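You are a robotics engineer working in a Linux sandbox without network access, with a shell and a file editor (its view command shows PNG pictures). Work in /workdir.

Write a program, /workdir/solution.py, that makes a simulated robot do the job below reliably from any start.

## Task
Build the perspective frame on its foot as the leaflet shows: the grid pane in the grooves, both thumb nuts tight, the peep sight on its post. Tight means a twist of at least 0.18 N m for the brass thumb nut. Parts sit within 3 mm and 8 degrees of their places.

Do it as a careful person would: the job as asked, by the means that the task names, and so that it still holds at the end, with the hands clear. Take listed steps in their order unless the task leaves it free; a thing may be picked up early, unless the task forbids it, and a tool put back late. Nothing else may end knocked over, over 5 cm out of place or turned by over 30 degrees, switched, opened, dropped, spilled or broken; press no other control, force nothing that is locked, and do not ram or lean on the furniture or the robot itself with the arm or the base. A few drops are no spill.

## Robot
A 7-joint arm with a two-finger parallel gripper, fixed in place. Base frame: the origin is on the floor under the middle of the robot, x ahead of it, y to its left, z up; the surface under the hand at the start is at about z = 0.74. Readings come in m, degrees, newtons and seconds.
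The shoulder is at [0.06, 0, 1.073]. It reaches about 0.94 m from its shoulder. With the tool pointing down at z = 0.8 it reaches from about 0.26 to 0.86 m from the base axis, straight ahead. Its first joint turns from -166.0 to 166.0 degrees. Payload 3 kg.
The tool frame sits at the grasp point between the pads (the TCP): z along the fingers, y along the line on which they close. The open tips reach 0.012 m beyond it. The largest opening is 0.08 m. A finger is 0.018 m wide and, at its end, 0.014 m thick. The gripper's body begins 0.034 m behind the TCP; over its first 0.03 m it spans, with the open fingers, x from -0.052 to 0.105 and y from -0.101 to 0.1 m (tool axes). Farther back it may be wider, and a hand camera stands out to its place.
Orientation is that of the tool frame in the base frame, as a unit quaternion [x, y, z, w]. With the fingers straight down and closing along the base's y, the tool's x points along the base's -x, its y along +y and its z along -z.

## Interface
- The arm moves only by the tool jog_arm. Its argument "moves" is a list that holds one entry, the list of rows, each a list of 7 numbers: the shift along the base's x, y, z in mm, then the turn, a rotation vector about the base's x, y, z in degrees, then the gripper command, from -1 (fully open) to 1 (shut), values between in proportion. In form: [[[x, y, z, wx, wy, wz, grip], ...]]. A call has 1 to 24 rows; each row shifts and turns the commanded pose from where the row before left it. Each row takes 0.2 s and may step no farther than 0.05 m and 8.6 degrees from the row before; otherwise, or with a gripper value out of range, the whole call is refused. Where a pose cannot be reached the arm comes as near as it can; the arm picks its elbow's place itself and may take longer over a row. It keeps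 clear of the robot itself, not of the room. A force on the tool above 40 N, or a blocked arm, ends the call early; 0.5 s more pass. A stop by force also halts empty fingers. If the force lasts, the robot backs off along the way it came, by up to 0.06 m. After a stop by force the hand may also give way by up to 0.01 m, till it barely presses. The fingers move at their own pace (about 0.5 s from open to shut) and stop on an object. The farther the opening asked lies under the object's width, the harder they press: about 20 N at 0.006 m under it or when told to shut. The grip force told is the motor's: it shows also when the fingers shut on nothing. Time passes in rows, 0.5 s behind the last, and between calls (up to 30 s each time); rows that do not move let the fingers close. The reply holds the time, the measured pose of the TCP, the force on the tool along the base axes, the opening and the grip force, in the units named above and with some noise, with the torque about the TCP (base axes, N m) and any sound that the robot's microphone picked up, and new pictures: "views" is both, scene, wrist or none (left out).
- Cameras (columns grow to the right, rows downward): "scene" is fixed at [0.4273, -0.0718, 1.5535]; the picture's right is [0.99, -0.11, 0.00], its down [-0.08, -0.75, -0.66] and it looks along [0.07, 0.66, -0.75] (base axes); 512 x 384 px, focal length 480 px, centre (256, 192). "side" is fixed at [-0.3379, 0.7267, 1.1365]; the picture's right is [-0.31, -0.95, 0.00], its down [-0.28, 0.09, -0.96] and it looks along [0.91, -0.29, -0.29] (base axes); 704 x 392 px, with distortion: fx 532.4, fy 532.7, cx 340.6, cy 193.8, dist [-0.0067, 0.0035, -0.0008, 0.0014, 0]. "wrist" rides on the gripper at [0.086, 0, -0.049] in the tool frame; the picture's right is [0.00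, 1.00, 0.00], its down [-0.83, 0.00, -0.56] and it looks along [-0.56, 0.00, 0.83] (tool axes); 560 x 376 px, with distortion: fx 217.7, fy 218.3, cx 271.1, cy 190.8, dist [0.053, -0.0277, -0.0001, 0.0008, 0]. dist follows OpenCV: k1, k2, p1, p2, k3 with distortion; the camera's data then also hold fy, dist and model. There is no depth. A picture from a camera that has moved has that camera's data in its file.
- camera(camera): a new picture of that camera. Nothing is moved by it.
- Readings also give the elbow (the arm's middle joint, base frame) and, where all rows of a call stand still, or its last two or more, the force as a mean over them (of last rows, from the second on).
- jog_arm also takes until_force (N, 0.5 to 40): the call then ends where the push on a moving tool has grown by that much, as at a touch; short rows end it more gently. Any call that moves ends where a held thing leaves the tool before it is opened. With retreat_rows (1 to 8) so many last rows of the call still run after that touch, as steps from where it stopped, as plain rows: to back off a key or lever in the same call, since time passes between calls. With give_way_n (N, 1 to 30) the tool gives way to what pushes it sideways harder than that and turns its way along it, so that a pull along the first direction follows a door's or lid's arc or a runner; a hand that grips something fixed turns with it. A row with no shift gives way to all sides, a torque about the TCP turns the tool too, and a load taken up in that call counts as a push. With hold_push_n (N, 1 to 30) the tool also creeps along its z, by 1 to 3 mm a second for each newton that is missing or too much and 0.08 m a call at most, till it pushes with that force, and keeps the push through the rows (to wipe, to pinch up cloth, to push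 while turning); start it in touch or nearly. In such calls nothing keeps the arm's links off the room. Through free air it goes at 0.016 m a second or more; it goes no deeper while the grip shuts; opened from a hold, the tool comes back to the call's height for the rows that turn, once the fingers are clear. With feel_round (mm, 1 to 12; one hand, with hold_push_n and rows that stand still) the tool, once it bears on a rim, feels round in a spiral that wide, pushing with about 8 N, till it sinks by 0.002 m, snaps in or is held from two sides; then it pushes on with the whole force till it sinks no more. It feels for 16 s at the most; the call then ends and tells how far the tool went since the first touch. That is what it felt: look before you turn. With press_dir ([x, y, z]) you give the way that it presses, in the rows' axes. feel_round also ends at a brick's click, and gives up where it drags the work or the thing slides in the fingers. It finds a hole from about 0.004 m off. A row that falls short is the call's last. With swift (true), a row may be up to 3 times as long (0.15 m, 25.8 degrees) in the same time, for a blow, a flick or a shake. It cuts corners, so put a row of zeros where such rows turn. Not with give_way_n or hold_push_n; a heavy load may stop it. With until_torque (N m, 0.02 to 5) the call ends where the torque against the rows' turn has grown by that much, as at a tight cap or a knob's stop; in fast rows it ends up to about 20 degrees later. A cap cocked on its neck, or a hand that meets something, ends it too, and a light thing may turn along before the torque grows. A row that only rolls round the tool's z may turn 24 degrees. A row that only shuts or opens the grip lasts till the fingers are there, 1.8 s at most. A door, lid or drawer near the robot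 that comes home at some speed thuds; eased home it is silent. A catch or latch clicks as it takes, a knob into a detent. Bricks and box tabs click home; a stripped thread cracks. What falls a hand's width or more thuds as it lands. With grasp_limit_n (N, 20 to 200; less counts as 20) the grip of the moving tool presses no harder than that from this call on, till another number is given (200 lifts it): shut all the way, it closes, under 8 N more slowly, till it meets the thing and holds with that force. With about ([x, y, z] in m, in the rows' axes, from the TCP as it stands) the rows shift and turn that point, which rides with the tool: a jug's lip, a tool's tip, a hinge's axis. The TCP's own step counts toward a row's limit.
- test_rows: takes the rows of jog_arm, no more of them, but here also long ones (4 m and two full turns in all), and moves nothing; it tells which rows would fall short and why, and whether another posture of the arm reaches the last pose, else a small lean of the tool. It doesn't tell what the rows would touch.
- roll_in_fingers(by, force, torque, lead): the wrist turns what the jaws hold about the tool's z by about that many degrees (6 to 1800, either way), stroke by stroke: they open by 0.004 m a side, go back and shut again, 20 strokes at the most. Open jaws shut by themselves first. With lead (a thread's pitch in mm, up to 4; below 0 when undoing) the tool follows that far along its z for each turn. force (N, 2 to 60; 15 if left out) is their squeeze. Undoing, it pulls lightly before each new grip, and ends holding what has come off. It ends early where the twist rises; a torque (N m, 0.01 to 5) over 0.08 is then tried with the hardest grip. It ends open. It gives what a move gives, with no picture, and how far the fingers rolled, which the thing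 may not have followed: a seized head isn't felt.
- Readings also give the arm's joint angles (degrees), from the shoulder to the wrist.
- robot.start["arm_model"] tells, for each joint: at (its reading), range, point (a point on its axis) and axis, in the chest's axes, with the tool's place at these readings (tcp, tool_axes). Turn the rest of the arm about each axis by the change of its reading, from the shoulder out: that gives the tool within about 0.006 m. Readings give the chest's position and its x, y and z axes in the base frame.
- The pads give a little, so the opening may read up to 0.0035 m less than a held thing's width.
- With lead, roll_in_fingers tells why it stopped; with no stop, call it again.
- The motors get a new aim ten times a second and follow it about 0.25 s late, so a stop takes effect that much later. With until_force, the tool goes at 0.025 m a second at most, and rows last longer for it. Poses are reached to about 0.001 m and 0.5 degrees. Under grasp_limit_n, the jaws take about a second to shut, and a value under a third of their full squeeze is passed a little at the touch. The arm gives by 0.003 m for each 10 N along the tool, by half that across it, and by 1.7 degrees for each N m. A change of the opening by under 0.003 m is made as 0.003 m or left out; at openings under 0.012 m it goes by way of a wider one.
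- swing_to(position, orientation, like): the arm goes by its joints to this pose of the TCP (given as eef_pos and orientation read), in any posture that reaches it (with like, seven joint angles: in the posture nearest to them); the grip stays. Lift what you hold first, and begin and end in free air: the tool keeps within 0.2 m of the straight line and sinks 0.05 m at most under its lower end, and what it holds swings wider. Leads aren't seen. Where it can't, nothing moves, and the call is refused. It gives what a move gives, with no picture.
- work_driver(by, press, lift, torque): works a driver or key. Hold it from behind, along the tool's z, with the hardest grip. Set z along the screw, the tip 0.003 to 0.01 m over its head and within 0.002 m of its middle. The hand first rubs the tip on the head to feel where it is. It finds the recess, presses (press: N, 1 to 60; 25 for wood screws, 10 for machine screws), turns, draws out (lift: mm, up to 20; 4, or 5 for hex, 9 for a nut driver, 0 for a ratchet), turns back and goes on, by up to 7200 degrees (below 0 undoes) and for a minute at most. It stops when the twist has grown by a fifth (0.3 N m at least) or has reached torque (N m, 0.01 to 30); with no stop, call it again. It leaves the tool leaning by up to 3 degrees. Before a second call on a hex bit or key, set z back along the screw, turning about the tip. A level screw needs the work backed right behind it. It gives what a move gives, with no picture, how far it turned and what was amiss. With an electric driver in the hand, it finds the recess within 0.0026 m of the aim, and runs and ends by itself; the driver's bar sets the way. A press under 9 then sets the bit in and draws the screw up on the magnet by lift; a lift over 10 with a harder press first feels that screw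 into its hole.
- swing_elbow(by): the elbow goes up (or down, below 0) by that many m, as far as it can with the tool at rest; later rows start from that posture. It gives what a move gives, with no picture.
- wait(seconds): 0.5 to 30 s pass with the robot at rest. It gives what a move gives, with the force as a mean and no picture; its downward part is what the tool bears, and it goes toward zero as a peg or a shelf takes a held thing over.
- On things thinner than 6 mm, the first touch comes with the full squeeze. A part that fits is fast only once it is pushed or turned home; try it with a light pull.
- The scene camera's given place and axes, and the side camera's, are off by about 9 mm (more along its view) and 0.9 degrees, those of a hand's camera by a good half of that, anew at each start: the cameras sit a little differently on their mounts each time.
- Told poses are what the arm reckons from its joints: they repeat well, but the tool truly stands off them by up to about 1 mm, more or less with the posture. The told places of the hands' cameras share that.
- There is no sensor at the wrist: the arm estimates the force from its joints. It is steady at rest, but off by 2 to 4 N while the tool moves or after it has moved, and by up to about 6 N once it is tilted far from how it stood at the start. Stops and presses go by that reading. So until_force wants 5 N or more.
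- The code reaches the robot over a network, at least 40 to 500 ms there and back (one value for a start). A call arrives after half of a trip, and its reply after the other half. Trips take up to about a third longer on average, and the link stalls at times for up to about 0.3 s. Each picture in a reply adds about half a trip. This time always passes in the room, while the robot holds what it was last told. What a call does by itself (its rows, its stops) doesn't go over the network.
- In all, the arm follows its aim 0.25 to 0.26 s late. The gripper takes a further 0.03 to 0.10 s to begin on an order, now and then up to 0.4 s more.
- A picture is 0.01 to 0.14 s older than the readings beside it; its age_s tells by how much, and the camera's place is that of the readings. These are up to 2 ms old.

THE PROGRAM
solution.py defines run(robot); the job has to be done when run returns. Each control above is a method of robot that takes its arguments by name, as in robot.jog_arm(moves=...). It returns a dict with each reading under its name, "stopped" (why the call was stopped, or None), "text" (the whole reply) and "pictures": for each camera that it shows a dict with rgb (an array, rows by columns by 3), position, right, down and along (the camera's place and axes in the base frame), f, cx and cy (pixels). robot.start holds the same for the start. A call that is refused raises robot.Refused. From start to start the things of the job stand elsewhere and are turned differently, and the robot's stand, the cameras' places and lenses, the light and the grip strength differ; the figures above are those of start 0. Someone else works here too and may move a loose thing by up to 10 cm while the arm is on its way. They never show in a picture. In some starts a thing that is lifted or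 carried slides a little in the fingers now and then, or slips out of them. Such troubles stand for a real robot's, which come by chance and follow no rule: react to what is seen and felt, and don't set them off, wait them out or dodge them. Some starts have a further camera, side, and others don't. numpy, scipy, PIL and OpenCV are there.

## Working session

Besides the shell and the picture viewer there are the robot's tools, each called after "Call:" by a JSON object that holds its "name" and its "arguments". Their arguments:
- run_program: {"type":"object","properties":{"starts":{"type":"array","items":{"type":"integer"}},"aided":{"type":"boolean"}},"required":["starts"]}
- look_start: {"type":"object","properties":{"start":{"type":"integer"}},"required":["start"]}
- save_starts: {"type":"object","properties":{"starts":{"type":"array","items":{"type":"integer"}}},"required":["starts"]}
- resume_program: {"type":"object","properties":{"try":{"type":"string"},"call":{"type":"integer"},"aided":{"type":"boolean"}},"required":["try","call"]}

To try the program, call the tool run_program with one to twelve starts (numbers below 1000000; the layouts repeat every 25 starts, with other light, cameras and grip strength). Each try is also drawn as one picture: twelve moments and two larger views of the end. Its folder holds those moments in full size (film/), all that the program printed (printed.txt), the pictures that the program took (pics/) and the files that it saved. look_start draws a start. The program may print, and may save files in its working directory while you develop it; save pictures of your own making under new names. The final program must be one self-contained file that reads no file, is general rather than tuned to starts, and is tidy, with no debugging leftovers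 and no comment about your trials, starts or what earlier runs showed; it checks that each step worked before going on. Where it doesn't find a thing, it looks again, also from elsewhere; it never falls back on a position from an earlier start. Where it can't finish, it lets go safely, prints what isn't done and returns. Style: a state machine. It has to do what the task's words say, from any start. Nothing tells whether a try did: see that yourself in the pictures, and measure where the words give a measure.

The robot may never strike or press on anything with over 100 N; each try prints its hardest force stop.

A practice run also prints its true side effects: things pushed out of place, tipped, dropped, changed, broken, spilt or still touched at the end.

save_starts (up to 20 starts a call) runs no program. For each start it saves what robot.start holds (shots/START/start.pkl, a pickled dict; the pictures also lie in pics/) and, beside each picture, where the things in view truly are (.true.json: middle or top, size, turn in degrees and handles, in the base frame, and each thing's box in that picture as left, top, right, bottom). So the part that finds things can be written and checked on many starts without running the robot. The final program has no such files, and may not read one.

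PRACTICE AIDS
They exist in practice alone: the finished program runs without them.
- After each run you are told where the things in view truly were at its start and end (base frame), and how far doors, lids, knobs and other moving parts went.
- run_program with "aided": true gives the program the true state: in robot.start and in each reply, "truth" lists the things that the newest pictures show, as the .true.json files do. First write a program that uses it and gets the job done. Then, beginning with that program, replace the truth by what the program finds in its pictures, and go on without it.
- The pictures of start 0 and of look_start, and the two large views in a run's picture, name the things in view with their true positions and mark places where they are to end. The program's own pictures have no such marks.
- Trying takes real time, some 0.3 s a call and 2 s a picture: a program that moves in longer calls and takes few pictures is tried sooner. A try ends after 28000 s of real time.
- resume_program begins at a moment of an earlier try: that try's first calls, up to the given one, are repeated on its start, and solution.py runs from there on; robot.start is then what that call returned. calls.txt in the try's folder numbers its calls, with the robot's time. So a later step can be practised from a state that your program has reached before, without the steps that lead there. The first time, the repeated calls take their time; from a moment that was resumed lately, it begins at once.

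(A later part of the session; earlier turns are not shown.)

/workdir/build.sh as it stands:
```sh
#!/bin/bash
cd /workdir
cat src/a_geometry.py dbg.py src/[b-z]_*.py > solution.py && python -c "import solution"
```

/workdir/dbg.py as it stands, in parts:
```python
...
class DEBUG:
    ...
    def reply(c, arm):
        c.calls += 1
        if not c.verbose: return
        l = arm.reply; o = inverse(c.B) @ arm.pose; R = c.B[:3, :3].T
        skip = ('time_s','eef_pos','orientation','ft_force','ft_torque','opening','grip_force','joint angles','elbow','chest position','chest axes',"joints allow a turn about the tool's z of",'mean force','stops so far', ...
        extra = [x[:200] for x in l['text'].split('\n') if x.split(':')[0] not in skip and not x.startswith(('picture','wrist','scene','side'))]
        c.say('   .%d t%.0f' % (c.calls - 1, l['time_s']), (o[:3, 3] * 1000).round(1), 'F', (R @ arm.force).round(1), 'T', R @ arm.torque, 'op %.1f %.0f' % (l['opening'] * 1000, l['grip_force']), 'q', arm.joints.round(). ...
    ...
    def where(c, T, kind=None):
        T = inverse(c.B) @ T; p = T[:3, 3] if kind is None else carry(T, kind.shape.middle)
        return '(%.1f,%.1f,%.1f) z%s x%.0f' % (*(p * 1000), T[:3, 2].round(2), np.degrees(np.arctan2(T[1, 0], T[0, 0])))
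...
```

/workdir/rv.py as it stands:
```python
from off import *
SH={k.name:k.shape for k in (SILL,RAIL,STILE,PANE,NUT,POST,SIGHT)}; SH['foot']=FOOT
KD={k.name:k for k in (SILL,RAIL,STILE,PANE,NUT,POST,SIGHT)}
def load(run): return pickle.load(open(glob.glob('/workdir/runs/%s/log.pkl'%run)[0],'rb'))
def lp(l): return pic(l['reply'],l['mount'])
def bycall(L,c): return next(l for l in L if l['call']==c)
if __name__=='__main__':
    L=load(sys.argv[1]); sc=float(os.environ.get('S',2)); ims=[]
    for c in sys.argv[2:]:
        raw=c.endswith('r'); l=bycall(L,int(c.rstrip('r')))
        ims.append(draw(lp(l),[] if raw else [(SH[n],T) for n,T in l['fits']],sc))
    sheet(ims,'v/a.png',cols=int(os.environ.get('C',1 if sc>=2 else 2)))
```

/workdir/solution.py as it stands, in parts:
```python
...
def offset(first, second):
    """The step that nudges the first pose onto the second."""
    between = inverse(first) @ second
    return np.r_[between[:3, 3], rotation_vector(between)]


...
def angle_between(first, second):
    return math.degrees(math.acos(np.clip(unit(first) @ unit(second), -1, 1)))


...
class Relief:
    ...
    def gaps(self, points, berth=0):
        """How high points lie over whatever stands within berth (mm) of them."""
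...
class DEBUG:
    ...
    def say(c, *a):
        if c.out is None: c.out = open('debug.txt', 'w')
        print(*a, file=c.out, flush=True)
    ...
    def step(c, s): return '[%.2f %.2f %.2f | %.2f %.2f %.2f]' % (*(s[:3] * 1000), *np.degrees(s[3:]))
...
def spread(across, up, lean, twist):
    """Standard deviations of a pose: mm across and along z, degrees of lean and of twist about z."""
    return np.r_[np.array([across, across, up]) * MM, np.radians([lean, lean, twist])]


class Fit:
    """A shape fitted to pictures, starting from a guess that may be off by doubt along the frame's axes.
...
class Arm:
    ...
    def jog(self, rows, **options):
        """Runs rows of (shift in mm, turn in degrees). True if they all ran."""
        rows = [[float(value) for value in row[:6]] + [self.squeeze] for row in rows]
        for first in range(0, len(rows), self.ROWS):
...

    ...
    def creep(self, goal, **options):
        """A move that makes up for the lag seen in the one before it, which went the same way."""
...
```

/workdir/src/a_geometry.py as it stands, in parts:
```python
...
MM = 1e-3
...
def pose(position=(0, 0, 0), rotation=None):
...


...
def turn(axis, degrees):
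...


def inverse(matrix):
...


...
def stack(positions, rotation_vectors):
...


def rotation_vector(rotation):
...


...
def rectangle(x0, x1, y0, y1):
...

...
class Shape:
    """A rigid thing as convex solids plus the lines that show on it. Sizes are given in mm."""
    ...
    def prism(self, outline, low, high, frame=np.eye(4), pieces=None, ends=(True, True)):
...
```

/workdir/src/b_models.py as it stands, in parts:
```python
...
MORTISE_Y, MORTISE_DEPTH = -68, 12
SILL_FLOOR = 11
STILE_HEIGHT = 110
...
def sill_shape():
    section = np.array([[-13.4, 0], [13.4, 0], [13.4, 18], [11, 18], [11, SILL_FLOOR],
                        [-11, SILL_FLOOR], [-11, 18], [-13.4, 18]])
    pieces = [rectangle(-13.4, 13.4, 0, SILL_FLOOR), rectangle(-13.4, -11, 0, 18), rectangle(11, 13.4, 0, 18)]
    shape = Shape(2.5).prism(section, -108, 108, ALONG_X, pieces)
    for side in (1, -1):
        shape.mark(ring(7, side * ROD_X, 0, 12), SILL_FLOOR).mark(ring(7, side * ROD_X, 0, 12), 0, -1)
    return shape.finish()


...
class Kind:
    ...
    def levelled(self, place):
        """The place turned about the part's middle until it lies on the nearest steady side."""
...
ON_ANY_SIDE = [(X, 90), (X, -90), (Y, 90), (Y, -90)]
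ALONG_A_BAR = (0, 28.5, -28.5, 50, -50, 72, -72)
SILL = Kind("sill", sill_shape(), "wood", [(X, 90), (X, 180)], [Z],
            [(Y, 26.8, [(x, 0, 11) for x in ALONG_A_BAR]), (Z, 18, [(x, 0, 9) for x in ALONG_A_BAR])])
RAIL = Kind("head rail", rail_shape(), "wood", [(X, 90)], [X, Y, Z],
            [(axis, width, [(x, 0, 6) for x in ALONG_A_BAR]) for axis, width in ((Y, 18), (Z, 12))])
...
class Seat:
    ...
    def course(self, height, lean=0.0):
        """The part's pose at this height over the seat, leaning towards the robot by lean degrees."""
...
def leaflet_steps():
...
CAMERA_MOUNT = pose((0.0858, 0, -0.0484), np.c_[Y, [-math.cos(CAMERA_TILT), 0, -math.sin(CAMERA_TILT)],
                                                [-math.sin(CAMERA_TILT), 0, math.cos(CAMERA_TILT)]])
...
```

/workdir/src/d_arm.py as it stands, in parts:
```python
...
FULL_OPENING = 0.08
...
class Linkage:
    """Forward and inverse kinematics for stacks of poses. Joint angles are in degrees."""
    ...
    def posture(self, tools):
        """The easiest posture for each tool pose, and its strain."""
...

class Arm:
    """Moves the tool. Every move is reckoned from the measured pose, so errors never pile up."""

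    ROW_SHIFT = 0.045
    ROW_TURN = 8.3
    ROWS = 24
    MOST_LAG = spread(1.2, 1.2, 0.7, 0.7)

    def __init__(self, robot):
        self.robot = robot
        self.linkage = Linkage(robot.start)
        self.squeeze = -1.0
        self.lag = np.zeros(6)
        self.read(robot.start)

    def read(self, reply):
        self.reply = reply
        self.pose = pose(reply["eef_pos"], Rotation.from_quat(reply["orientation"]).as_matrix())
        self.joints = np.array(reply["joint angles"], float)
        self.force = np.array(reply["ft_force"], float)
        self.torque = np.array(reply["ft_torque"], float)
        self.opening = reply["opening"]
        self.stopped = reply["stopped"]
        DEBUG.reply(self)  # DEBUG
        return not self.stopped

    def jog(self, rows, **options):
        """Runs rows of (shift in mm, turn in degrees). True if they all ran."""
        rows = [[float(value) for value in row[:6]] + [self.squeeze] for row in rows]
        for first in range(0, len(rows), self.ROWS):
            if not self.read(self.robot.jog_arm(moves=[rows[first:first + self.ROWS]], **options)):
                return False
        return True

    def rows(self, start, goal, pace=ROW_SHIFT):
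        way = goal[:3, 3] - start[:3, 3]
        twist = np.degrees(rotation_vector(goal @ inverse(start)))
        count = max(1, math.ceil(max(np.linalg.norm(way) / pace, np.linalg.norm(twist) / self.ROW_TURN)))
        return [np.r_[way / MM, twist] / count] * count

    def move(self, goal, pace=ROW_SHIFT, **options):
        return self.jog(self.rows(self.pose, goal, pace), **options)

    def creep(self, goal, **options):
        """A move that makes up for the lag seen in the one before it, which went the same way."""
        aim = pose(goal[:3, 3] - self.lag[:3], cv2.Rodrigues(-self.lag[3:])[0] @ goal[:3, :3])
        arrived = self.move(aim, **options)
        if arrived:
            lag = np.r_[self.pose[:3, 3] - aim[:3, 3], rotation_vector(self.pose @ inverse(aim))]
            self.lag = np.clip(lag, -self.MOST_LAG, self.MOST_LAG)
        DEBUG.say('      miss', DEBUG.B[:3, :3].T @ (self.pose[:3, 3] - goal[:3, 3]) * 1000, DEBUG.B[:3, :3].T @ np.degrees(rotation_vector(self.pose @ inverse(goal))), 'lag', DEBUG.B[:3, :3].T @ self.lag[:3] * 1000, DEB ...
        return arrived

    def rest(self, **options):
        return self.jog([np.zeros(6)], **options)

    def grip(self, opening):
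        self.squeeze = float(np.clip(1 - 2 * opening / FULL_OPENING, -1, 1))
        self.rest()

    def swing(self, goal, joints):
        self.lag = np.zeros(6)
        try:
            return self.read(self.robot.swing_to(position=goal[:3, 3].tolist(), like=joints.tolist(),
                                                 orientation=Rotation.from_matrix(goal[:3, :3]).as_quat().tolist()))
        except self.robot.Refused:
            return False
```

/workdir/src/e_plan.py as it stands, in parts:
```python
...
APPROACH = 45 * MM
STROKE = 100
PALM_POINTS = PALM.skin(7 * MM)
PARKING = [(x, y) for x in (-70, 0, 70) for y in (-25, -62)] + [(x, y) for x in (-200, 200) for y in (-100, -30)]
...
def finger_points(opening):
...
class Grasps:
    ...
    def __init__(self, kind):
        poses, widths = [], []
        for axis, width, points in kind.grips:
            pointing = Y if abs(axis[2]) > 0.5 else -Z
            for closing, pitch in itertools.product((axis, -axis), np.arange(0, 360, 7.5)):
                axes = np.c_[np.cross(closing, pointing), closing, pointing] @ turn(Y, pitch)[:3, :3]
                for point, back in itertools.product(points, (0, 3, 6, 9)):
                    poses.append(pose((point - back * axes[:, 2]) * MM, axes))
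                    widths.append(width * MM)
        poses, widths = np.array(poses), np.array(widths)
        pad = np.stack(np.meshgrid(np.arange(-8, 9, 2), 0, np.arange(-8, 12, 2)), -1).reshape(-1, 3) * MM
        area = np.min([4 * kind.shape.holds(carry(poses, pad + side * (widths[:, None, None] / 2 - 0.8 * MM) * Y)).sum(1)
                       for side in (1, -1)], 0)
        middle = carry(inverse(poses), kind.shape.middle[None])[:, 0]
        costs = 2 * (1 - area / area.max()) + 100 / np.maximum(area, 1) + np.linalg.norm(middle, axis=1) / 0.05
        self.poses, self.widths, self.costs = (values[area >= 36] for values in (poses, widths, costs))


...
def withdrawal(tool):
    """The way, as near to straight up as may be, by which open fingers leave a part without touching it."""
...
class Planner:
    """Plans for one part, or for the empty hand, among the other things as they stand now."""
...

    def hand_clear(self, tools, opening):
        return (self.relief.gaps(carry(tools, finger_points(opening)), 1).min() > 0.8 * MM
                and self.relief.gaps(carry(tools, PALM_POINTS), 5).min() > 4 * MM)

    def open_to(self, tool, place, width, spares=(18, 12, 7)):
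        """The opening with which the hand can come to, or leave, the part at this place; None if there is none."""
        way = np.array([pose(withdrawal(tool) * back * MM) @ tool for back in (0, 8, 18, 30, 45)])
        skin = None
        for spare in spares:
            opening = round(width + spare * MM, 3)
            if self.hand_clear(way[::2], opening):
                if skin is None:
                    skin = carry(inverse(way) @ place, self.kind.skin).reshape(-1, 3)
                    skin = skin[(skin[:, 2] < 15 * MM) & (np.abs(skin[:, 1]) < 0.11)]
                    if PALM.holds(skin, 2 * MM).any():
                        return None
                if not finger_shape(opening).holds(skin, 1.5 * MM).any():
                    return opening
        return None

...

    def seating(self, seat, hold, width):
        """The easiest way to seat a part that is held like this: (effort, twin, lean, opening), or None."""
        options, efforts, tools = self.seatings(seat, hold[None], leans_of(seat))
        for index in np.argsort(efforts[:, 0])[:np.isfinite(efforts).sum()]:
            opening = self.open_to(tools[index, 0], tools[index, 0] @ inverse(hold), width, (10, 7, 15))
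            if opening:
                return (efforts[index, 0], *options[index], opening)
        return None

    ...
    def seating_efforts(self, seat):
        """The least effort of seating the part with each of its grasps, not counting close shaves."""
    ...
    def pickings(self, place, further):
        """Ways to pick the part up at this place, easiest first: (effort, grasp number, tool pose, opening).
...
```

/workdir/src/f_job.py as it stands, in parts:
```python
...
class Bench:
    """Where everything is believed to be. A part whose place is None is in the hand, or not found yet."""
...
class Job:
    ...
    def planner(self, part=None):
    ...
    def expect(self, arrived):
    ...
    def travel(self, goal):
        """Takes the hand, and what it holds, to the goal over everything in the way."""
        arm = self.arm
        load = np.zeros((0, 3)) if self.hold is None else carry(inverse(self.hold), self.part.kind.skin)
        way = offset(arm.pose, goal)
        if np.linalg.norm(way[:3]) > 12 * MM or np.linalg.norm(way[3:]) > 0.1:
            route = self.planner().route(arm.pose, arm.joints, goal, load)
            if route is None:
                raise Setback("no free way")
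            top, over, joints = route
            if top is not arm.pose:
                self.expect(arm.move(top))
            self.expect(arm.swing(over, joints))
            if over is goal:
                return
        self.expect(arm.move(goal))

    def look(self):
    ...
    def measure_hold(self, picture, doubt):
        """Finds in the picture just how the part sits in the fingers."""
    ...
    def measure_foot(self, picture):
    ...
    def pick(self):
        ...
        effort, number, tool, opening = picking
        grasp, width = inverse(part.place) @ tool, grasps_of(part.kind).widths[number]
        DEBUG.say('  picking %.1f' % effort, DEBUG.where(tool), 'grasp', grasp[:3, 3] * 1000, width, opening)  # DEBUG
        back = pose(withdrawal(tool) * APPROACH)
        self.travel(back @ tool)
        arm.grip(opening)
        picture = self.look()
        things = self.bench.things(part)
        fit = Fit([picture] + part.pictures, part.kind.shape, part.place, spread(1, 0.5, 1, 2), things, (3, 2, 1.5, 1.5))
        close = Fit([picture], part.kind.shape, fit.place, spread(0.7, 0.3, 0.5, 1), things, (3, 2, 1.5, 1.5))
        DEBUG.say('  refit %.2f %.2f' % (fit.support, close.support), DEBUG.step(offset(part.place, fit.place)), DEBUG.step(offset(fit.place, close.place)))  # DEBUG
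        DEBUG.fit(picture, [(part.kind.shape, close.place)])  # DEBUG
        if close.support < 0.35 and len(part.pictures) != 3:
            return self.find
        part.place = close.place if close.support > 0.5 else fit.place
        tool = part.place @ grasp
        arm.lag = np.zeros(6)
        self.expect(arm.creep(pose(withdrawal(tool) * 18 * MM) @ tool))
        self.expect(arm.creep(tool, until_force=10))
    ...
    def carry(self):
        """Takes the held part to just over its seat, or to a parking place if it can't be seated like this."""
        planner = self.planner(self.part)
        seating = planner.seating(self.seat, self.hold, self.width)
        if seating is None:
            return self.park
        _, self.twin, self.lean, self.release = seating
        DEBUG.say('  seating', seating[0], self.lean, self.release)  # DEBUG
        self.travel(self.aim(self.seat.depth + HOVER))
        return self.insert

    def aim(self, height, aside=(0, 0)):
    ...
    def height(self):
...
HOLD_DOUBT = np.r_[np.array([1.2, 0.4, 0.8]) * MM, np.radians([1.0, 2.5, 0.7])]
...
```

```bash
cd /workdir && python - <<'E'
import re
p='src/b_models.py'; s=open(p).read()
s=s.replace("SILL_FLOOR = 11","SILL_FLOOR = 12")
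old=s[s.index("    section = np.array([[-13.4, 0]"):s.index("    shape = Shape(2.5).prism(section, -108")]
new='''    section = np.array([[-13.4, 0], [13.4, 0], [13.4, 18], [11, 18], [9.4, SILL_FLOOR],
                        [-9.4, SILL_FLOOR], [-11, 18], [-13.4, 18]])
    pieces = [rectangle(-13.4, 13.4, 0, SILL_FLOOR), section[1:5], section[[5, 6, 7, 0]]]
'''
s=s.replace(old,new)
open(p,'w').write(s)
p='src/d_arm.py'; s=open(p).read()
s=s[:s.index("class Arm:")]+'''class Arm:
    """Moves the tool. pose is where it stands, aim where it was last told to stand."""

    ROW_SHIFT = 0.045
    ROW_TURN = 8.3
    ROWS = 24

    def __init__(self, robot):
        self.robot = robot
        self.linkage = Linkage(robot.start)
        self.squeeze = -1.0
        self.read(robot.start)

    def read(self, reply):
        self.reply = reply
        self.aim = self.pose = pose(reply["eef_pos"], Rotation.from_quat(reply["orientation"]).as_matrix())
        self.joints = np.array(reply["joint angles"], float)
        self.force = np.array(reply["ft_force"], float)
        self.torque = np.array(reply["ft_torque"], float)
        self.opening = reply["opening"]
        self.stopped = reply["stopped"] or ""
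        DEBUG.reply(self)  # DEBUG
        return not self.stopped

    def follow(self, way, **options):
        """Runs through these poses, one to a row. True if nothing stopped it."""
        for first in range(0, len(way), self.ROWS):
            rows, aims = [], [self.aim]
            for goal in way[first:first + self.ROWS]:
                last = aims[-1]
                row = np.r_[(goal - last)[:3, 3] / MM, np.degrees(rotation_vector(goal @ inverse(last)))].round(1)
                rows.append([*row.tolist(), self.squeeze])
                aims.append(pose(last[:3, 3] + row[:3] * MM, cv2.Rodrigues(np.radians(row[3:]))[0] @ last[:3, :3]))
            arrived = self.read(self.robot.jog_arm(moves=[rows], **options))
            if "on the row's line" in self.stopped:
                passed = [aim for start, end in zip(aims, aims[1:]) for aim in between(start, end, 0.2 * MM)]
                self.aim = min(passed, key=lambda aim: np.linalg.norm((aim - self.pose)[:3, 3]))
            elif arrived and "hold_push_n" not in options:
                self.aim = aims[-1]
            if not arrived:
                return False
        return True

    def move(self, goal, pace=ROW_SHIFT, **options):
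        return self.follow(between(self.aim, goal, pace), **options)

    def rest(self, rows=1, **options):
        return self.follow([self.aim] * rows, **options)

    def grip(self, opening):
        self.squeeze = float(np.clip(1 - 2 * opening / FULL_OPENING, -1, 1))
        self.rest()

    def swing(self, goal, joints):
        try:
            arrived = self.read(self.robot.swing_to(position=goal[:3, 3].tolist(), like=joints.tolist(),
                                                    orientation=Rotation.from_matrix(goal[:3, :3]).as_quat().tolist()))
        except self.robot.Refused:
            return False
        if arrived:
            self.aim = goal
        return arrived


def between(start, goal, pace):
    """Poses on the straight way to the goal, no further apart than pace or than a row may turn."""
    way, twist = (goal - start)[:3, 3], rotation_vector(goal @ inverse(start))
    count = max(1, math.ceil(max(np.linalg.norm(way) / pace, math.degrees(np.linalg.norm(twist)) / Arm.ROW_TURN) - 1e-6))
    parts = np.arange(1, count + 1)[:, None] / count
    return stack(start[:3, 3] + parts * way, parts * twist) @ pose(rotation=start[:3, :3])
'''
open(p,'w').write(s)
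E
grep -n "creep\|arm.lag\|arm.jog" src/*.py
```

```text
src/f_job.py:218:        arm.lag = np.zeros(6)
src/f_job.py:219:        self.expect(arm.creep(pose(withdrawal(tool) * 18 * MM) @ tool))
src/f_job.py:220:        self.expect(arm.creep(tool, until_force=10))
src/f_job.py:277:        arm.lag = np.zeros(6)
src/f_job.py:279:            self.expect(arm.creep(self.aim(seat.depth + height * MM), until_force=8))
src/f_job.py:282:            if not arm.creep(self.aim(height), until_force=max(7, seat.press)):
src/f_job.py:292:            arm.jog([np.zeros(6)] * 3, hold_push_n=10, feel_round=2, press_dir=[0, 0, -1])
```

```bash
cd /workdir && python - <<'E'
p='src/f_job.py'; s=open(p).read()
s=s.replace("        arm.lag = np.zeros(6)\n","").replace("arm.creep(","arm.move(").replace("arm.jog([np.zeros(6)] * 3, ","arm.rest(3, ")
s=s.replace("""        self.expect(arm.move(pose(withdrawal(tool) * 18 * MM) @ tool))
        self.expect(arm.move(tool, until_force=10))""","""        self.expect(arm.move(pose(withdrawal(tool) * 25 * MM) @ tool))
        self.expect(arm.move(tool, until_force=10))""")
s=s.replace("seating = planner.seating(self.seat, self.hold, self.width)","seating = planner.seating(self.seat, self.hold, self.width, 0)")
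s=s.replace("""        fit = Fit([picture] + part.pictures, part.kind.shape, part.place, spread(1, 0.5, 1, 2), things, (3, 2, 1.5, 1.5))
        close = Fit([picture], part.kind.shape, fit.place, spread(0.7, 0.3, 0.5, 1), things, (3, 2, 1.5, 1.5))
""","""        flat = angle_between(part.kind.levelled(part.place)[:3, 2], part.place[:3, 2]) < 1.5
        if flat:
            part.place = part.kind.levelled(part.place)
        fit = Fit([picture] + part.pictures, part.kind.shape, part.place, spread(1, 0.5, 0.02 if flat else 1, 2), things, (3, 2, 1.5, 1.5))
        close = Fit([picture], part.kind.shape, fit.place, spread(0.7, 0.3, 0.02 if flat else 0.5, 1), things, (3, 2, 1.5, 1.5))
""")
open(p,'w').write(s)
p='src/e_plan.py'; s=open(p).read()
s=s.replace("""    def hand_clear(self, tools, opening):
        return (self.relief.gaps(carry(tools, finger_points(opening)), 1).min() > 0.8 * MM
                and self.relief.gaps(carry(tools, PALM_POINTS), 5).min() > 4 * MM)

    def open_to(self, tool, place, width, spares=(18, 12, 7)):""","""    def hand_clear(self, tools, opening, slack):
        return (self.relief.gaps(carry(tools, finger_points(opening)), 1).min() > slack
                and self.relief.gaps(carry(tools, PALM_POINTS), 5).min() > 2 * MM + slack)

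    def open_to(self, tool, place, width, spares=(18, 12, 7), slack=SLACK):""")
s=s.replace("if self.hand_clear(way[::2], opening):","if self.hand_clear(way[::2], opening, slack):")
s=s.replace("def seating(self, seat, hold, width):","def seating(self, seat, hold, width, slack=SLACK):").replace("width, (10, 7, 15))","width, (10, 7, 15), slack)")
s=s.replace("STROKE = 100\n","SLACK = 2.2 * MM\nSTROKE = 100\n")
s=s.replace("""        self.poses, self.widths, self.costs = (values""","""        if kind in (SILL, RAIL):
            ends = carry(inverse(poses @ CAMERA_MOUNT), kind.shape.middle + np.outer([108, -108], X) * MM)
            in_view = (np.abs(ends[..., 1]) < 0.78 * ends[..., 2]) & (np.linalg.norm(ends, axis=2) < 0.11)
            costs += 4 * ~in_view.any(1)
        self.poses, self.widths, self.costs = (values""")
open(p,'w').write(s)
p='src/b_models.py'; s=open(p).read()
s=s.replace("ALONG_A_BAR = (0, 28.5, -28.5, 50, -50, 72, -72)","ALONG_A_BAR = (0, 24, -24, 45, -45, 70, -70)")
open(p,'w').write(s)
E
cat > x2.py <<'E'

def probe(self):
    arm, seat = self.arm, self.seat
    DEBUG.verbose = False
    picture = self.look(); self.measure_hold(picture, HOLD_DOUBT); self.measure_foot(picture)
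    for aside in [(0, 0), (0, 0), (.6, 0), (-.6, 0), (0, .6), (0, -.6), (1.2, 0), (-1.2, 0), (0, 1.2), (0, -1.2), (1.8, 0), (-1.8, 0), (0, 1.8), (0, -1.8), (0, 0)]:
        aside = np.array(aside) * MM
        arm.move(self.aim(seat.depth + 3 * MM, aside))
        def err():
            e = offset(self.bench.foot @ seat.course(self.height(), self.lean), arm.pose @ inverse(self.hold) @ inverse(self.twin))
            return DEBUG.step(e) + ' h %.1f F' % ((self.height() - seat.depth) * 1000) + str((DEBUG.B[:3, :3].T @ arm.force).round(1)) + str((DEBUG.B[:3, :3].T @ arm.torque))
        DEBUG.say('try', aside * 1000, err())
        ok = arm.move(self.aim(seat.depth - 18 * MM, aside), 1.0 * MM, until_force=5)
        DEBUG.say('   ', ok, '     ', err())
        ok = arm.move(self.aim(seat.depth + 5 * MM, aside), 3 * MM, until_force=9)
        if not ok:
            DEBUG.say('   JAM', err()); return None
        picture = self.look(); self.measure_hold(picture, HOLD_DOUBT); self.measure_foot(picture)
    return None
Job.insert = probe
E
./build.sh && cat x2.py >> solution.py
```

```text
(no output)
```

Call:
{"name": "run_program", "arguments": {"starts": [6,19], "aided": true}}

```text
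start 6: the program ran to its end; ended at 191 s after 91 calls; force stops 0; side effects: pf sill is still touched; picture: runs/013_start6/film.png
truly, at the start (base frame, m): lipped sill middle [0.449, 0.605, 0.761], turned 45.0 degrees; head rail middle [0.403, 0.651, 0.758], turned 45.0 degrees; grooved stile middle [0.32, 0.663, 0.807], turned -45.0 degrees; grooved stile middle [0.391, 0.734, 0.807], turned -45.0 degrees; grid pane middle [0.803, 0.378, 0.81], turned -45.0 degrees; sight post middle [0.711, 0.343, 0.791], turned -45.0 degrees; peep sight middle [0.738, 0.192, 0.774], turned -85.0 degrees; brass thumb nut middle [0.763, 0.235, 0.759], turned -175.0 degrees; brass thumb nut middle [0.55, 0.318, 0.759], turned -22.0 degrees
truly, at the end (base frame, m): lipped sill middle [0.612, 0.526, 0.931], turned 135.0 degrees; head rail middle [0.403, 0.651, 0.758], turned 45.0 degrees; grooved stile middle [0.32, 0.663, 0.807], turned -45.0 degrees; grooved stile middle [0.391, 0.734, 0.807], turned -45.0 degrees; grid pane middle [0.803, 0.378, 0.81], turned -45.0 degrees; sight post middle [0.711, 0.343, 0.791], turned -45.0 degrees; peep sight middle [0.738, 0.192, 0.774], turned -85.0 degrees; brass thumb nut middle [0.763, 0.235, 0.759], turned -175.0 degrees; brass thumb nut middle [0.55, 0.318, 0.759], turned -22.0 degrees; frame foot middle [0.569, 0.484, 0.835], turned -45.0 degrees; frame parts board middle [0.569, 0.484, 0.757], turned -45.0 degrees; perspective frame leaflet middle [0.749, 0.684, 0.873], turned -45.0 degrees

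start 19: the program ran to its end; ended at 177 s after 91 calls; force stops 0; side effects: pf sill is still touched; picture: runs/013_start19/film.png
truly, at the start (base frame, m): lipped sill middle [0.414, 0.64, 0.761], turned 45.0 degrees; head rail middle [0.368, 0.686, 0.758], turned 45.0 degrees; grooved stile middle [0.285, 0.698, 0.807], turned -45.0 degrees; grooved stile middle [0.355, 0.769, 0.807], turned -45.0 degrees; grid pane middle [0.767, 0.414, 0.81], turned -45.0 degrees; sight post middle [0.675, 0.378, 0.791], turned -45.0 degrees; peep sight middle [0.506, 0.33, 0.774], turned -125.0 degrees; brass thumb nut middle [0.774, 0.349, 0.759], turned 40.0 degrees; brass thumb nut middle [0.721, 0.241, 0.759], turned 138.0 degrees
truly, at the end (base frame, m): lipped sill middle [0.576, 0.562, 0.932], turned -45.0 degrees; head rail middle [0.368, 0.686, 0.758], turned 45.0 degrees; grooved stile middle [0.285, 0.698, 0.807], turned -45.0 degrees; grooved stile middle [0.355, 0.769, 0.807], turned -45.0 degrees; grid pane middle [0.767, 0.414, 0.81], turned -45.0 degrees; sight post middle [0.675, 0.378, 0.791], turned -45.0 degrees; peep sight middle [0.506, 0.329, 0.774], turned -125.0 degrees; brass thumb nut middle [0.774, 0.349, 0.759], turned 40.0 degrees; brass thumb nut middle [0.721, 0.241, 0.759], turned 138.0 degrees; frame foot middle [0.534, 0.52, 0.835], turned -45.0 degrees; frame parts board middle [0.534, 0.52, 0.757], turned -45.0 degrees; perspective frame leaflet middle [0.721, 0.707, 0.873], turned -45.0 degrees
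```

```bash
cd /workdir && for s in 6 19; do sed -n '/== pick/,$p' runs/013_start$s/debug.txt | grep -v "^   \.\|truth" | awk '/^  foot/{ if(n++>1) next} {print}' | cut -c1-140; done
```

```text
== pick the sill call 18
  picking 7.0 (-169.7,-43.8,29.6) z[ 0.   -0.26 -0.97] x90 grasp [-43.45  -0.    16.8 ] 0.0268 0.045
  refit 0.67 0.65 [-0.02 -0.25 0.19 | -0.00 -0.00 0.07] [0.37 -0.30 -0.20 | 0.00 -0.00 -0.13]
  opening 26.200000000000003
  hold 0.52 [-0.29 0.48 -0.04 | -0.02 -0.03 -0.06]
== carry the sill call 27
  seating 0.4553971761937656 0 0.036
== probe the sill call 30
  hold 0.48 [0.25 0.06 0.25 | 0.10 0.12 -0.07]
  foot 0.89 41 [0.10 0.25 -0.08 | 0.02 -0.00 -0.04]
try [0. 0.] [-0.34 0.39 -0.02 | 0.02 -0.03 -0.11] h 3.1 F[-2.1 -2.3 -1.7][ 0.3  -0.54  0.18]
    True       [0.28 0.28 0.02 | -0.13 0.03 -0.13] h -18.0 F[-0.6 -3.  -2.3][ 0.31 -0.37  0.27]
  hold 0.49 [-0.02 -0.00 -0.03 | 0.38 -0.04 -0.06]
  foot 0.90 44 [0.40 -0.16 0.09 | -0.00 -0.01 -0.01]
try [0. 0.] [-0.07 0.35 0.21 | 0.13 0.27 -0.18] h 3.6 F[-0.6 -1.3 -1.5][-0.11 -0.28  0.05]
    False       [-0.18 0.35 0.13 | 0.18 0.17 -0.17] h -9.8 F[-2.  -2.3 -0.2][-0.06 -0.4   0.22]
  hold 0.50 [0.12 0.04 -0.06 | 0.01 -0.05 -0.02]
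try [0.6 0. ] [0.19 0.24 0.09 | 0.15 0.12 -0.14] h 2.9 F[-1.3 -2.1 -1.1][ 0.21 -0.23  0.11]
    False       [0.01 -0.19 0.01 | 0.18 0.01 -0.03] h -9.6 F[-3.  -0.8 -0.9][ 0.18 -0.44  0.1 ]
  hold 0.49 [-0.19 0.02 0.12 | 0.37 0.02 -0.08]
try [-0.6  0. ] [-0.99 -0.12 0.11 | -0.23 0.15 -0.14] h 3.0 F[-3.  -2.2 -2.8][ 0.35 -0.47  0.15]
    False       [-0.67 0.14 -0.01 | -0.29 -0.00 -0.14] h -9.5 F[-3.8 -2.5 -0.9][ 0.19 -0.57  0.28]
  hold 0.50 [0.02 -0.03 -0.04 | -0.19 -0.02 0.07]
try [0.  0.6] [0.01 1.23 0.14 | -0.18 0.20 -0.16] h 2.7 F[-2.  -1.6 -3.4][-0.04 -0.44  0.19]
    False       [0.17 0.68 0.10 | -0.03 0.13 -0.15] h -9.6 F[-0.8 -0.6 -1.3][ 0.01 -0.23  0.21]
  hold 0.50 [0.16 0.01 -0.06 | -0.12 -0.03 0.02]
try [ 0.  -0.6] [-0.70 -0.51 0.08 | 0.09 0.10 -0.12] h 3.3 F[-1.8 -0.6 -2.5][-0.04 -0.29  0.04]
    False       [-0.07 0.03 0.07 | 0.07 0.09 -0.02] h -9.7 F[-1.8 -1.8 -0.6][ 0.25 -0.41  0.22]
  hold 0.52 [-0.19 -0.01 0.05 | -0.02 -0.10 0.01]
try [1.2 0. ] [1.42 0.40 0.08 | 0.06 0.10 -0.13] h 3.0 F[-1.3 -2.1 -2.6][ 0.1  -0.31  0.14]
    False       [1.17 0.13 -0.00 | 0.11 -0.00 -0.13] h -0.1 F[-1.2 -2.2 -1.8][ 0.1  -0.24  0.03]
  hold 0.52 [0.19 0.01 -0.08 | 0.03 -0.02 -0.01]
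try [-1.2  0. ] [-1.35 0.04 -0.03 | 0.06 -0.04 0.01] h 2.7 F[-0.8 -2.7 -1.8][ 0.3  -0.27  0.06]
    True       [-1.29 0.38 -0.03 | 0.06 -0.04 0.01] h -18.4 F[-2.  -1.5 -1. ][ 0.11 -0.3   0.14]
  hold 0.50 [-0.14 -0.01 0.05 | -0.06 0.01 0.02]
try [0.  1.2] [0.49 1.27 0.06 | 0.09 0.09 -0.09] h 3.0 F[-1.1 -1.2 -3.4][ 0.11 -0.41  0.06]
    False       [0.02 0.91 -0.01 | 0.13 -0.02 -0.08] h -9.4 F[-1.3 -1.8 -2.1][ 0.04 -0.26  0.03]
  hold 0.49 [0.08 -0.03 -0.05 | -0.50 0.01 0.13]
try [ 0.  -1.2] [0.23 -0.80 0.12 | 0.19 0.16 -0.04] h 2.9 F[-1.5 -1.6 -2.4][ 0.13 -0.3   0.14]
    False       [0.32 -0.83 -0.11 | 0.33 -0.15 -0.13] h 0.1 F[-1.3 -2.6 -2.1][ 0.03 -0.28  0.05]
  hold 0.50 [-0.08 0.01 0.06 | 0.52 -0.02 -0.11]
try [1.8 0. ] [2.20 0.13 -0.16 | -0.31 -0.22 -0.16] h 2.9 F[-2.2 -2.6 -1.5][ 0.02 -0.5  -0.01]
    False       [1.95 0.20 -0.05 | -0.24 -0.07 -0.15] h 0.0 F[-2.3 -2.5  0.2][ 0.2  -0.34 -0.05]
  hold 0.50 [-0.32 0.02 0.13 | 0.04 0.04 -0.02]
try [-1.8  0. ] [-1.68 0.30 -0.13 | -0.34 -0.17 -0.16] h 3.0 F[-0.8 -1.8 -1.3][ 0.14 -0.23  0.08]
    False       [-0.87 0.50 -0.03 | -0.02 -0.04 -0.12] h -0.5 F[ 0.1 -2.8 -2.3][ 0.33 -0.18  0.1 ]
  hold 0.51 [0.19 -0.01 -0.10 | -0.13 0.03 0.04]
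try [0.  1.8] [0.14 1.60 -0.04 | 0.00 -0.05 -0.13] h 2.4 F[-0.5 -1.3 -2.1][-0.01 -0.13 -0.06]
    False       [0.04 1.94 0.04 | -0.04 0.05 -0.13] h -0.3 F[-1.3 -0.8 -1.1][-0.03 -0.25  0.08]
  hold 0.51 [0.04 -0.03 -0.03 | -0.04 0.01 0.03]
try [ 0.  -1.8] [-0.05 -1.43 -0.07 | 0.20 -0.10 -0.14] h 3.8 F[-1.6 -0.3 -1.1][-0.13 -0.25  0.02]
    False       [0.02 -1.22 -0.07 | 0.20 -0.10 -0.14] h 0.2 F[-2.1 -0.4  0.2][-0.08 -0.35  0.13]
  hold 0.52 [-0.21 0.03 0.09 | 0.17 0.03 -0.04]
try [0. 0.] [-0.01 0.16 -0.05 | 0.03 -0.07 -0.15] h 2.7 F[-1.1 -1.6 -2.3][ 0.17 -0.31  0.16]
    False       [0.27 0.43 -0.05 | 0.03 -0.07 -0.15] h -9.6 F[-0.9 -1.2  0.4][ 0.07 -0.17  0.24]
  hold 0.49 [0.21 0.03 -0.09 | 0.09 -0.01 -0.04]
== pick the sill call 18
  picking 7.0 (-170.1,-43.8,29.5) z[-0.   -0.26 -0.97] x90 grasp [-43.45   0.    16.8 ] 0.0268 0.045
  refit 0.80 0.74 [-0.00 -0.09 0.05 | 0.00 -0.01 -0.05] [-0.08 -0.06 -0.23 | -0.00 -0.00 -0.04]
  opening 26.200000000000003
  hold 0.62 [-0.45 0.27 0.00 | -0.13 0.01 -0.11]
== carry the sill call 27
  seating 0.47570756641451245 0 0.036
== probe the sill call 30
  hold 0.46 [0.00 -0.05 0.01 | 0.12 0.05 0.04]
  foot 0.81 39 [-0.14 -0.41 0.09 | -0.01 0.00 -0.01]
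try [0. 0.] [-0.26 -0.07 -0.17 | 0.03 0.22 -0.18] h 3.0 F[-0.8 -0.4 -0.7][-0.02 -0.13  0.03]
    False       [-0.34 0.25 -0.18 | 0.03 0.24 -0.23] h -9.7 F[-1.3  0.7  2.2][-0.13 -0.2   0.16]
  hold 0.51 [-0.02 -0.01 -0.01 | -0.05 -0.02 0.02]
  foot 0.89 40 [0.26 0.35 -0.14 | 0.01 -0.01 -0.01]
try [0. 0.] [-0.45 -0.76 -0.19 | -0.04 0.25 -0.19] h 2.6 F[-0.6 -0.   0.1][-0.05 -0.22  0.09]
    False       [-0.60 -0.09 -0.20 | -0.04 0.27 -0.23] h -9.6 F[1.7 1.1 2. ][-0.15  0.08  0.24]
  hold 0.51 [-0.20 0.01 0.08 | 0.14 0.02 -0.03]
try [0.6 0. ] [0.70 -0.01 -0.18 | 0.10 0.24 -0.20] h 2.8 F[-0.2  0.2  0.3][-0.18 -0.18  0.14]
    False       [0.85 -0.08 0.01 | 0.09 -0.01 -0.20] h 0.0 F[1.7 0.6 2.3][-0.11 -0.06  0.11]
  hold 0.50 [0.08 0.03 -0.01 | 0.16 0.00 -0.04]
try [-0.6  0. ] [-0.41 0.35 -0.18 | 0.27 0.23 -0.18] h 2.6 F[0.4 1.6 0. ][-0.3  -0.04  0.07]
    False       [-0.49 0.25 -0.19 | 0.27 0.25 -0.23] h -9.8 F[0.6 1.  1.4][-0.23  0.01  0.2 ]
  hold 0.52 [0.19 0.02 -0.05 | -0.01 -0.02 -0.00]
try [0.  0.6] [0.10 0.31 -0.19 | 0.26 0.26 -0.19] h 3.1 F[ 0.1  1.2 -0.9][-0.27 -0.09  0.2 ]
    False       [-0.33 -0.01 -0.20 | 0.25 0.27 -0.23] h -9.4 F[1.3 0.2 3.1][-0.11  0.03  0.21]
  hold 0.53 [0.16 -0.03 -0.07 | 0.08 -0.02 0.01]
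try [ 0.  -0.6] [-0.33 -0.62 -0.18 | 0.25 0.24 -0.09] h 2.7 F[ 1.4  0.  -0.3][-0.17  0.06  0.08]
    True       [0.02 -0.27 -0.18 | 0.25 0.24 -0.09] h -18.0 F[0.2 0.9 1.7][-0.2  -0.2   0.27]
  hold 0.51 [0.03 0.01 -0.05 | -0.01 -0.01 -0.01]
try [1.2 0. ] [1.13 0.06 -0.19 | 0.24 0.25 -0.09] h 2.3 F[0.4 2.  0.1][-0.3  -0.07  0.08]
    False       [0.33 -0.10 -0.08 | 0.17 0.10 -0.08] h -9.5 F[-1.3 -0.4  1.2][ 0.   -0.17  0.2 ]
  hold 0.50 [0.03 0.02 -0.01 | 0.04 0.01 -0.00]
try [-1.2  0. ] [-1.30 -0.10 0.08 | 0.05 -0.11 -0.08] h 4.1 F[ 1.6  0.6 -1.8][-0.21  0.08  0.04]
    False       [-0.66 -0.03 0.08 | 0.05 -0.11 -0.08] h -1.1 F[ 0.6  1.9 -0.3][-0.28 -0.17  0.14]
  hold 0.51 [-0.02 0.00 0.01 | 0.03 0.00 -0.01]
try [0.  1.2] [-0.50 1.20 0.08 | 0.08 -0.11 -0.05] h 3.4 F[1.6 2.3 0.4][-0.34 -0.06  0.25]
    False       [-0.15 0.96 0.09 | 0.10 -0.12 0.10] h -0.6 F[1.7 1.7 2. ][-0.35  0.01  0.16]
  hold 0.51 [-0.09 0.01 0.06 | -0.02 0.01 0.01]
try [ 0.  -1.2] [0.31 -1.38 0.08 | 0.05 -0.11 -0.06] h 3.3 F[0.8 2.3 1.1][-0.32  0.02  0.13]
    False       [0.31 -0.68 0.08 | 0.05 -0.11 -0.06] h -9.2 F[-1.   1.6  2.9][-0.21 -0.17  0.14]
  hold 0.50 [0.18 -0.01 -0.08 | 0.01 -0.12 -0.03]
try [1.8 0. ] [1.56 -0.36 -0.01 | 0.06 0.01 -0.04] h 2.4 F[ 0.1  0.5 -0.3][-0.21 -0.07  0.16]
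    False       [1.77 0.42 -0.01 | 0.06 0.01 -0.04] h 0.2 F[-0.4  0.6  1.7][-0.27 -0.17  0.21]
  hold 0.52 [0.27 -0.00 -0.08 | 0.04 -0.03 0.01]
try [-1.8  0. ] [-2.06 -0.34 -0.03 | 0.10 0.04 -0.08] h 2.8 F[1.8 1.1 1.6][-0.23  0.05  0.08]
    False       [-1.57 -0.27 -0.03 | 0.10 0.04 -0.08] h 0.0 F[1.6 1.5 2.7][-0.3   0.03  0.23]
  hold 0.51 [-0.07 -0.00 0.03 | -0.11 0.01 0.03]
try [0.  1.8] [-0.09 1.93 -0.02 | -0.01 0.02 -0.07] h 3.0 F[ 0.8 -0.1  2.5][-0.05 -0.18  0.08]
    False       [0.26 2.14 -0.02 | -0.01 0.02 -0.07] h 0.3 F[1.6 0.8 3.9][-0.24 -0.09  0.04]
  hold 0.51 [0.04 -0.03 0.02 | -0.33 0.04 0.10]
try [ 0.  -1.8] [0.58 -1.64 -0.00 | 0.27 0.00 -0.04] h 3.2 F[ 0.6  0.4 -0.2][-0.29  0.01  0.1 ]
    False       [0.35 -1.56 -0.04 | 0.12 0.05 0.02] h 0.2 F[2.2 0.2 2.7][-0.13  0.08  0.17]
  hold 0.52 [0.08 -0.04 -0.04 | -0.04 -0.03 0.04]
try [0. 0.] [-0.40 -0.43 -0.06 | 0.09 0.08 -0.00] h 2.4 F[-0.5  0.6  0.9][-0.19 -0.09  0.14]
    False       [0.02 0.14 -0.06 | 0.09 0.08 -0.00] h -9.6 F[ 0.6 -0.4  1.7][-0.05 -0.02  0.15]
  hold 0.53 [-0.03 0.02 0.01 | -0.00 -0.00 -0.00]
```

```bash
cd /workdir && sed -i 's/\[(Y, 26.8, \[(x, 0, 11) for x/[(Y, 26.8, [(x, 0, 12) for x/' src/b_models.py && cat >> rv.py <<'E'
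START=pickle.load(open('/workdir/shots/0/start.pkl','rb'))
def bench_of(l):
    b=Bench(); b.board,b.foot=l['board'],l['foot']
    for p,(n,T,s) in zip(b.parts,l['parts']): p.place=T; p.seat=s or None
    return b
E
python - <<'E'
from rv import *
l=load('013_start6')[9]; b=bench_of(l); DEBUG.B=b.board
part=b.parts[4]; pl=Planner(Linkage(START),b,part); seat=leaflet_steps()[0]
G=grasps_of(SILL); ef=pl.seating_efforts(seat)
for k,(e,n,t,o) in zip(range(8),pl.pickings(part.place,ef)):
    print('%.1f cost %.1f seat %.1f'%(e,G.costs[n],ef[n]),DEBUG.where(t),G.poses[n][:3,3]*1000,pl.linkage.posture(t), bool(pl.seating(seat,G.poses[n],G.widths[n])))
print(pl.linkage.low,pl.linkage.high)
E
```

```text
1.4 cost 1.4 seat 0.0 (-169.7,-24.4,27.8) z[-0.  0. -1.] x-90 [-24.   0.  15.] (array([[57.65, 50.  ,  0.  , 89.48,  0.  , 40.5 , 12.64]]), array([0.])) False
1.6 cost 1.4 seat 0.1 (-169.7,-24.0,27.8) z[ 0.   -0.13 -0.99] x-90 [-23.61   0.    14.97] (array([[57.32, 53.53,  0.  , 80.98,  2.  , 52.81, 11.  ]]), array([0.])) False
1.6 cost 1.4 seat 0.1 (-169.7,23.2,27.8) z[-0.    0.13 -0.99] x90 [23.61  0.   14.97] (array([[  57.02,   55.01,    0.  ,   82.05,   -2.67,   35.61, -165.91]]), array([0.])) False
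1.8 cost 1.8 seat 0.0 (-169.7,-45.4,27.8) z[-0.  0. -1.] x-90 [-45.   0.  15.] (array([[58.04, 46.93,  0.  , 95.47,  0.  , 37.58, 13.03]]), array([0.])) False
1.9 cost 1.4 seat 0.1 (-169.7,-24.8,27.8) z[-0.    0.13 -0.99] x-90 [-24.39   0.    14.97] (array([[57.76, 47.75,  0.  , 96.34, -3.45, 28.61, 15.68]]), array([0.18])) False
2.0 cost 2.0 seat 0.0 (-169.7,-24.4,30.8) z[-0.  0. -1.] x-90 [-24.   0.  18.] (array([[57.65, 49.64,  0.  , 89.62,  0.  , 40.71, 12.64]]), array([0.])) False
2.0 cost 1.8 seat 0.1 (-169.7,-45.0,27.8) z[ 0.   -0.13 -0.99] x-90 [-44.61   0.    14.97] (array([[57.71, 50.  ,  0.  , 87.76,  2.16, 49.56, 11.19]]), array([0.])) False
2.0 cost 1.8 seat 0.1 (-169.7,-23.6,30.8) z[ 0.   -0.13 -0.99] x-90 [-23.22   0.    17.95] (array([[57.31, 53.25,  0.  , 80.99,  2.  , 53.08, 11.  ]]), array([0.])) False
[-164.  -99. -164.    6. -164.  -33. -209.] [164.  99. 164. 174. 164. 179. 119.]
```

```bash
cd /workdir && sed -i 's/ALONG_A_BAR = .*/ALONG_A_BAR = (0, 28.5, -28.5, 50, -50, 72, -72)/' src/b_models.py && sed -i 's/if kind in (SILL, RAIL):\r\?$/if kind is RAIL:/' src/e_plan.py && grep -n "kind is RAIL" src/e_plan.py; cat > x2.py <<'E'

def probe(self):
    arm, seat = self.arm, self.seat
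    DEBUG.verbose = False
    picture = self.look(); self.measure_hold(picture, HOLD_DOUBT); self.measure_foot(picture)
    def err():
        e = offset(self.bench.foot @ seat.course(self.height(), self.lean), arm.pose @ inverse(self.hold) @ inverse(self.twin))
        return DEBUG.step(e) + ' h %.1f t %.0f F' % ((self.height() - seat.depth) * 1000, arm.reply['time_s']) + str((DEBUG.B[:3, :3].T @ arm.force).round(1)) + str((DEBUG.B[:3, :3].T @ arm.torque))
    rng = np.random.default_rng(0)
    for k in range(15):
        mode = ('feel', 'helix', 'push')[k % 3]
        aside = rng.normal(0, 0.25, 2) * MM
        arm.move(self.aim(seat.depth + 3 * MM, aside))
        ok = arm.move(self.aim(seat.depth - 18 * MM, aside), 2 * MM, until_force=5)
        DEBUG.say('try', mode, aside * 1000, ok, err())
        if not ok and self.height() < seat.depth - 5 * MM:
            h = self.height()
            if mode == 'feel':
                arm.rest(3, hold_push_n=8, feel_round=1, press_dir=[0, 0, -1])
            elif mode == 'helix':
                way = [self.aim(h - min(3, 0.6 + 0.25 * i) * MM, aside + MM * np.array([math.cos(i * 1.0), math.sin(i * 1.0)])) for i in range(13)]
                arm.follow(way + [self.aim(h - 3 * MM, aside)])
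            else:
                arm.move(self.aim(h - 3 * MM, aside), 0.5 * MM)
            DEBUG.say('    after', err(), arm.stopped[:60])
            ok = arm.move(self.aim(min(self.height() - 5 * MM, seat.depth - 18 * MM), aside), 2 * MM, until_force=5)
            DEBUG.say('    ', ok, err())
        ok = arm.move(self.aim(seat.depth + 5 * MM, aside), 4 * MM, until_force=9)
        if not ok:
            DEBUG.say('   JAM', err()); return None
        picture = self.look(); self.measure_hold(picture, HOLD_DOUBT); self.measure_foot(picture)
    return None
Job.insert = probe
E
./build.sh && cat x2.py >> solution.py
```

```text
39:        if kind is RAIL:
```

Call:
{"name": "run_program", "arguments": {"starts": [6,19], "aided": true}}

```text
start 6: the program ran to its end; ended at 154 s after 66 calls; force stops 0; side effects: pf sill is still touched; picture: runs/014_start6/film.png
truly, at the start (base frame, m): lipped sill middle [0.449, 0.605, 0.761], turned 45.0 degrees; head rail middle [0.403, 0.651, 0.758], turned 45.0 degrees; grooved stile middle [0.32, 0.663, 0.807], turned -45.0 degrees; grooved stile middle [0.391, 0.734, 0.807], turned -45.0 degrees; grid pane middle [0.803, 0.378, 0.81], turned -45.0 degrees; sight post middle [0.711, 0.343, 0.791], turned -45.0 degrees; peep sight middle [0.738, 0.192, 0.774], turned -85.0 degrees; brass thumb nut middle [0.763, 0.235, 0.759], turned -175.0 degrees; brass thumb nut middle [0.55, 0.318, 0.759], turned -22.0 degrees
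truly, at the end (base frame, m): lipped sill middle [0.611, 0.528, 0.912], turned -45.0 degrees; head rail middle [0.403, 0.651, 0.758], turned 45.0 degrees; grooved stile middle [0.32, 0.663, 0.807], turned -45.0 degrees; grooved stile middle [0.391, 0.734, 0.807], turned -45.0 degrees; grid pane middle [0.803, 0.378, 0.81], turned -45.0 degrees; sight post middle [0.711, 0.343, 0.791], turned -45.0 degrees; peep sight middle [0.738, 0.192, 0.774], turned -85.0 degrees; brass thumb nut middle [0.763, 0.235, 0.759], turned -175.0 degrees; brass thumb nut middle [0.55, 0.318, 0.759], turned -22.0 degrees; frame foot middle [0.569, 0.484, 0.835], turned -45.0 degrees; frame parts board middle [0.569, 0.484, 0.757], turned -45.0 degrees; perspective frame leaflet middle [0.749, 0.684, 0.873], turned -45.0 degrees

start 19: the program ran to its end; ended at 95 s after 35 calls; force stops 0; side effects: pf sill is still touched; picture: runs/014_start19/film.png
truly, at the start (base frame, m): lipped sill middle [0.414, 0.64, 0.761], turned 45.0 degrees; head rail middle [0.368, 0.686, 0.758], turned 45.0 degrees; grooved stile middle [0.285, 0.698, 0.807], turned -45.0 degrees; grooved stile middle [0.355, 0.769, 0.807], turned -45.0 degrees; grid pane middle [0.767, 0.414, 0.81], turned -45.0 degrees; sight post middle [0.675, 0.378, 0.791], turned -45.0 degrees; peep sight middle [0.506, 0.33, 0.774], turned -125.0 degrees; brass thumb nut middle [0.774, 0.349, 0.759], turned 40.0 degrees; brass thumb nut middle [0.721, 0.241, 0.759], turned 138.0 degrees
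truly, at the end (base frame, m): lipped sill middle [0.576, 0.562, 0.84], turned 135.0 degrees; head rail middle [0.368, 0.686, 0.758], turned 45.0 degrees; grooved stile middle [0.285, 0.698, 0.807], turned -45.0 degrees; grooved stile middle [0.355, 0.769, 0.807], turned -45.0 degrees; grid pane middle [0.767, 0.414, 0.81], turned -45.0 degrees; sight post middle [0.675, 0.378, 0.791], turned -45.0 degrees; peep sight middle [0.506, 0.329, 0.774], turned -125.0 degrees; brass thumb nut middle [0.774, 0.349, 0.759], turned 40.0 degrees; brass thumb nut middle [0.721, 0.241, 0.759], turned 138.0 degrees; frame foot middle [0.534, 0.52, 0.835], turned -45.0 degrees; frame parts board middle [0.534, 0.52, 0.757], turned -45.0 degrees; perspective frame leaflet middle [0.721, 0.707, 0.873], turned -45.0 degrees
```

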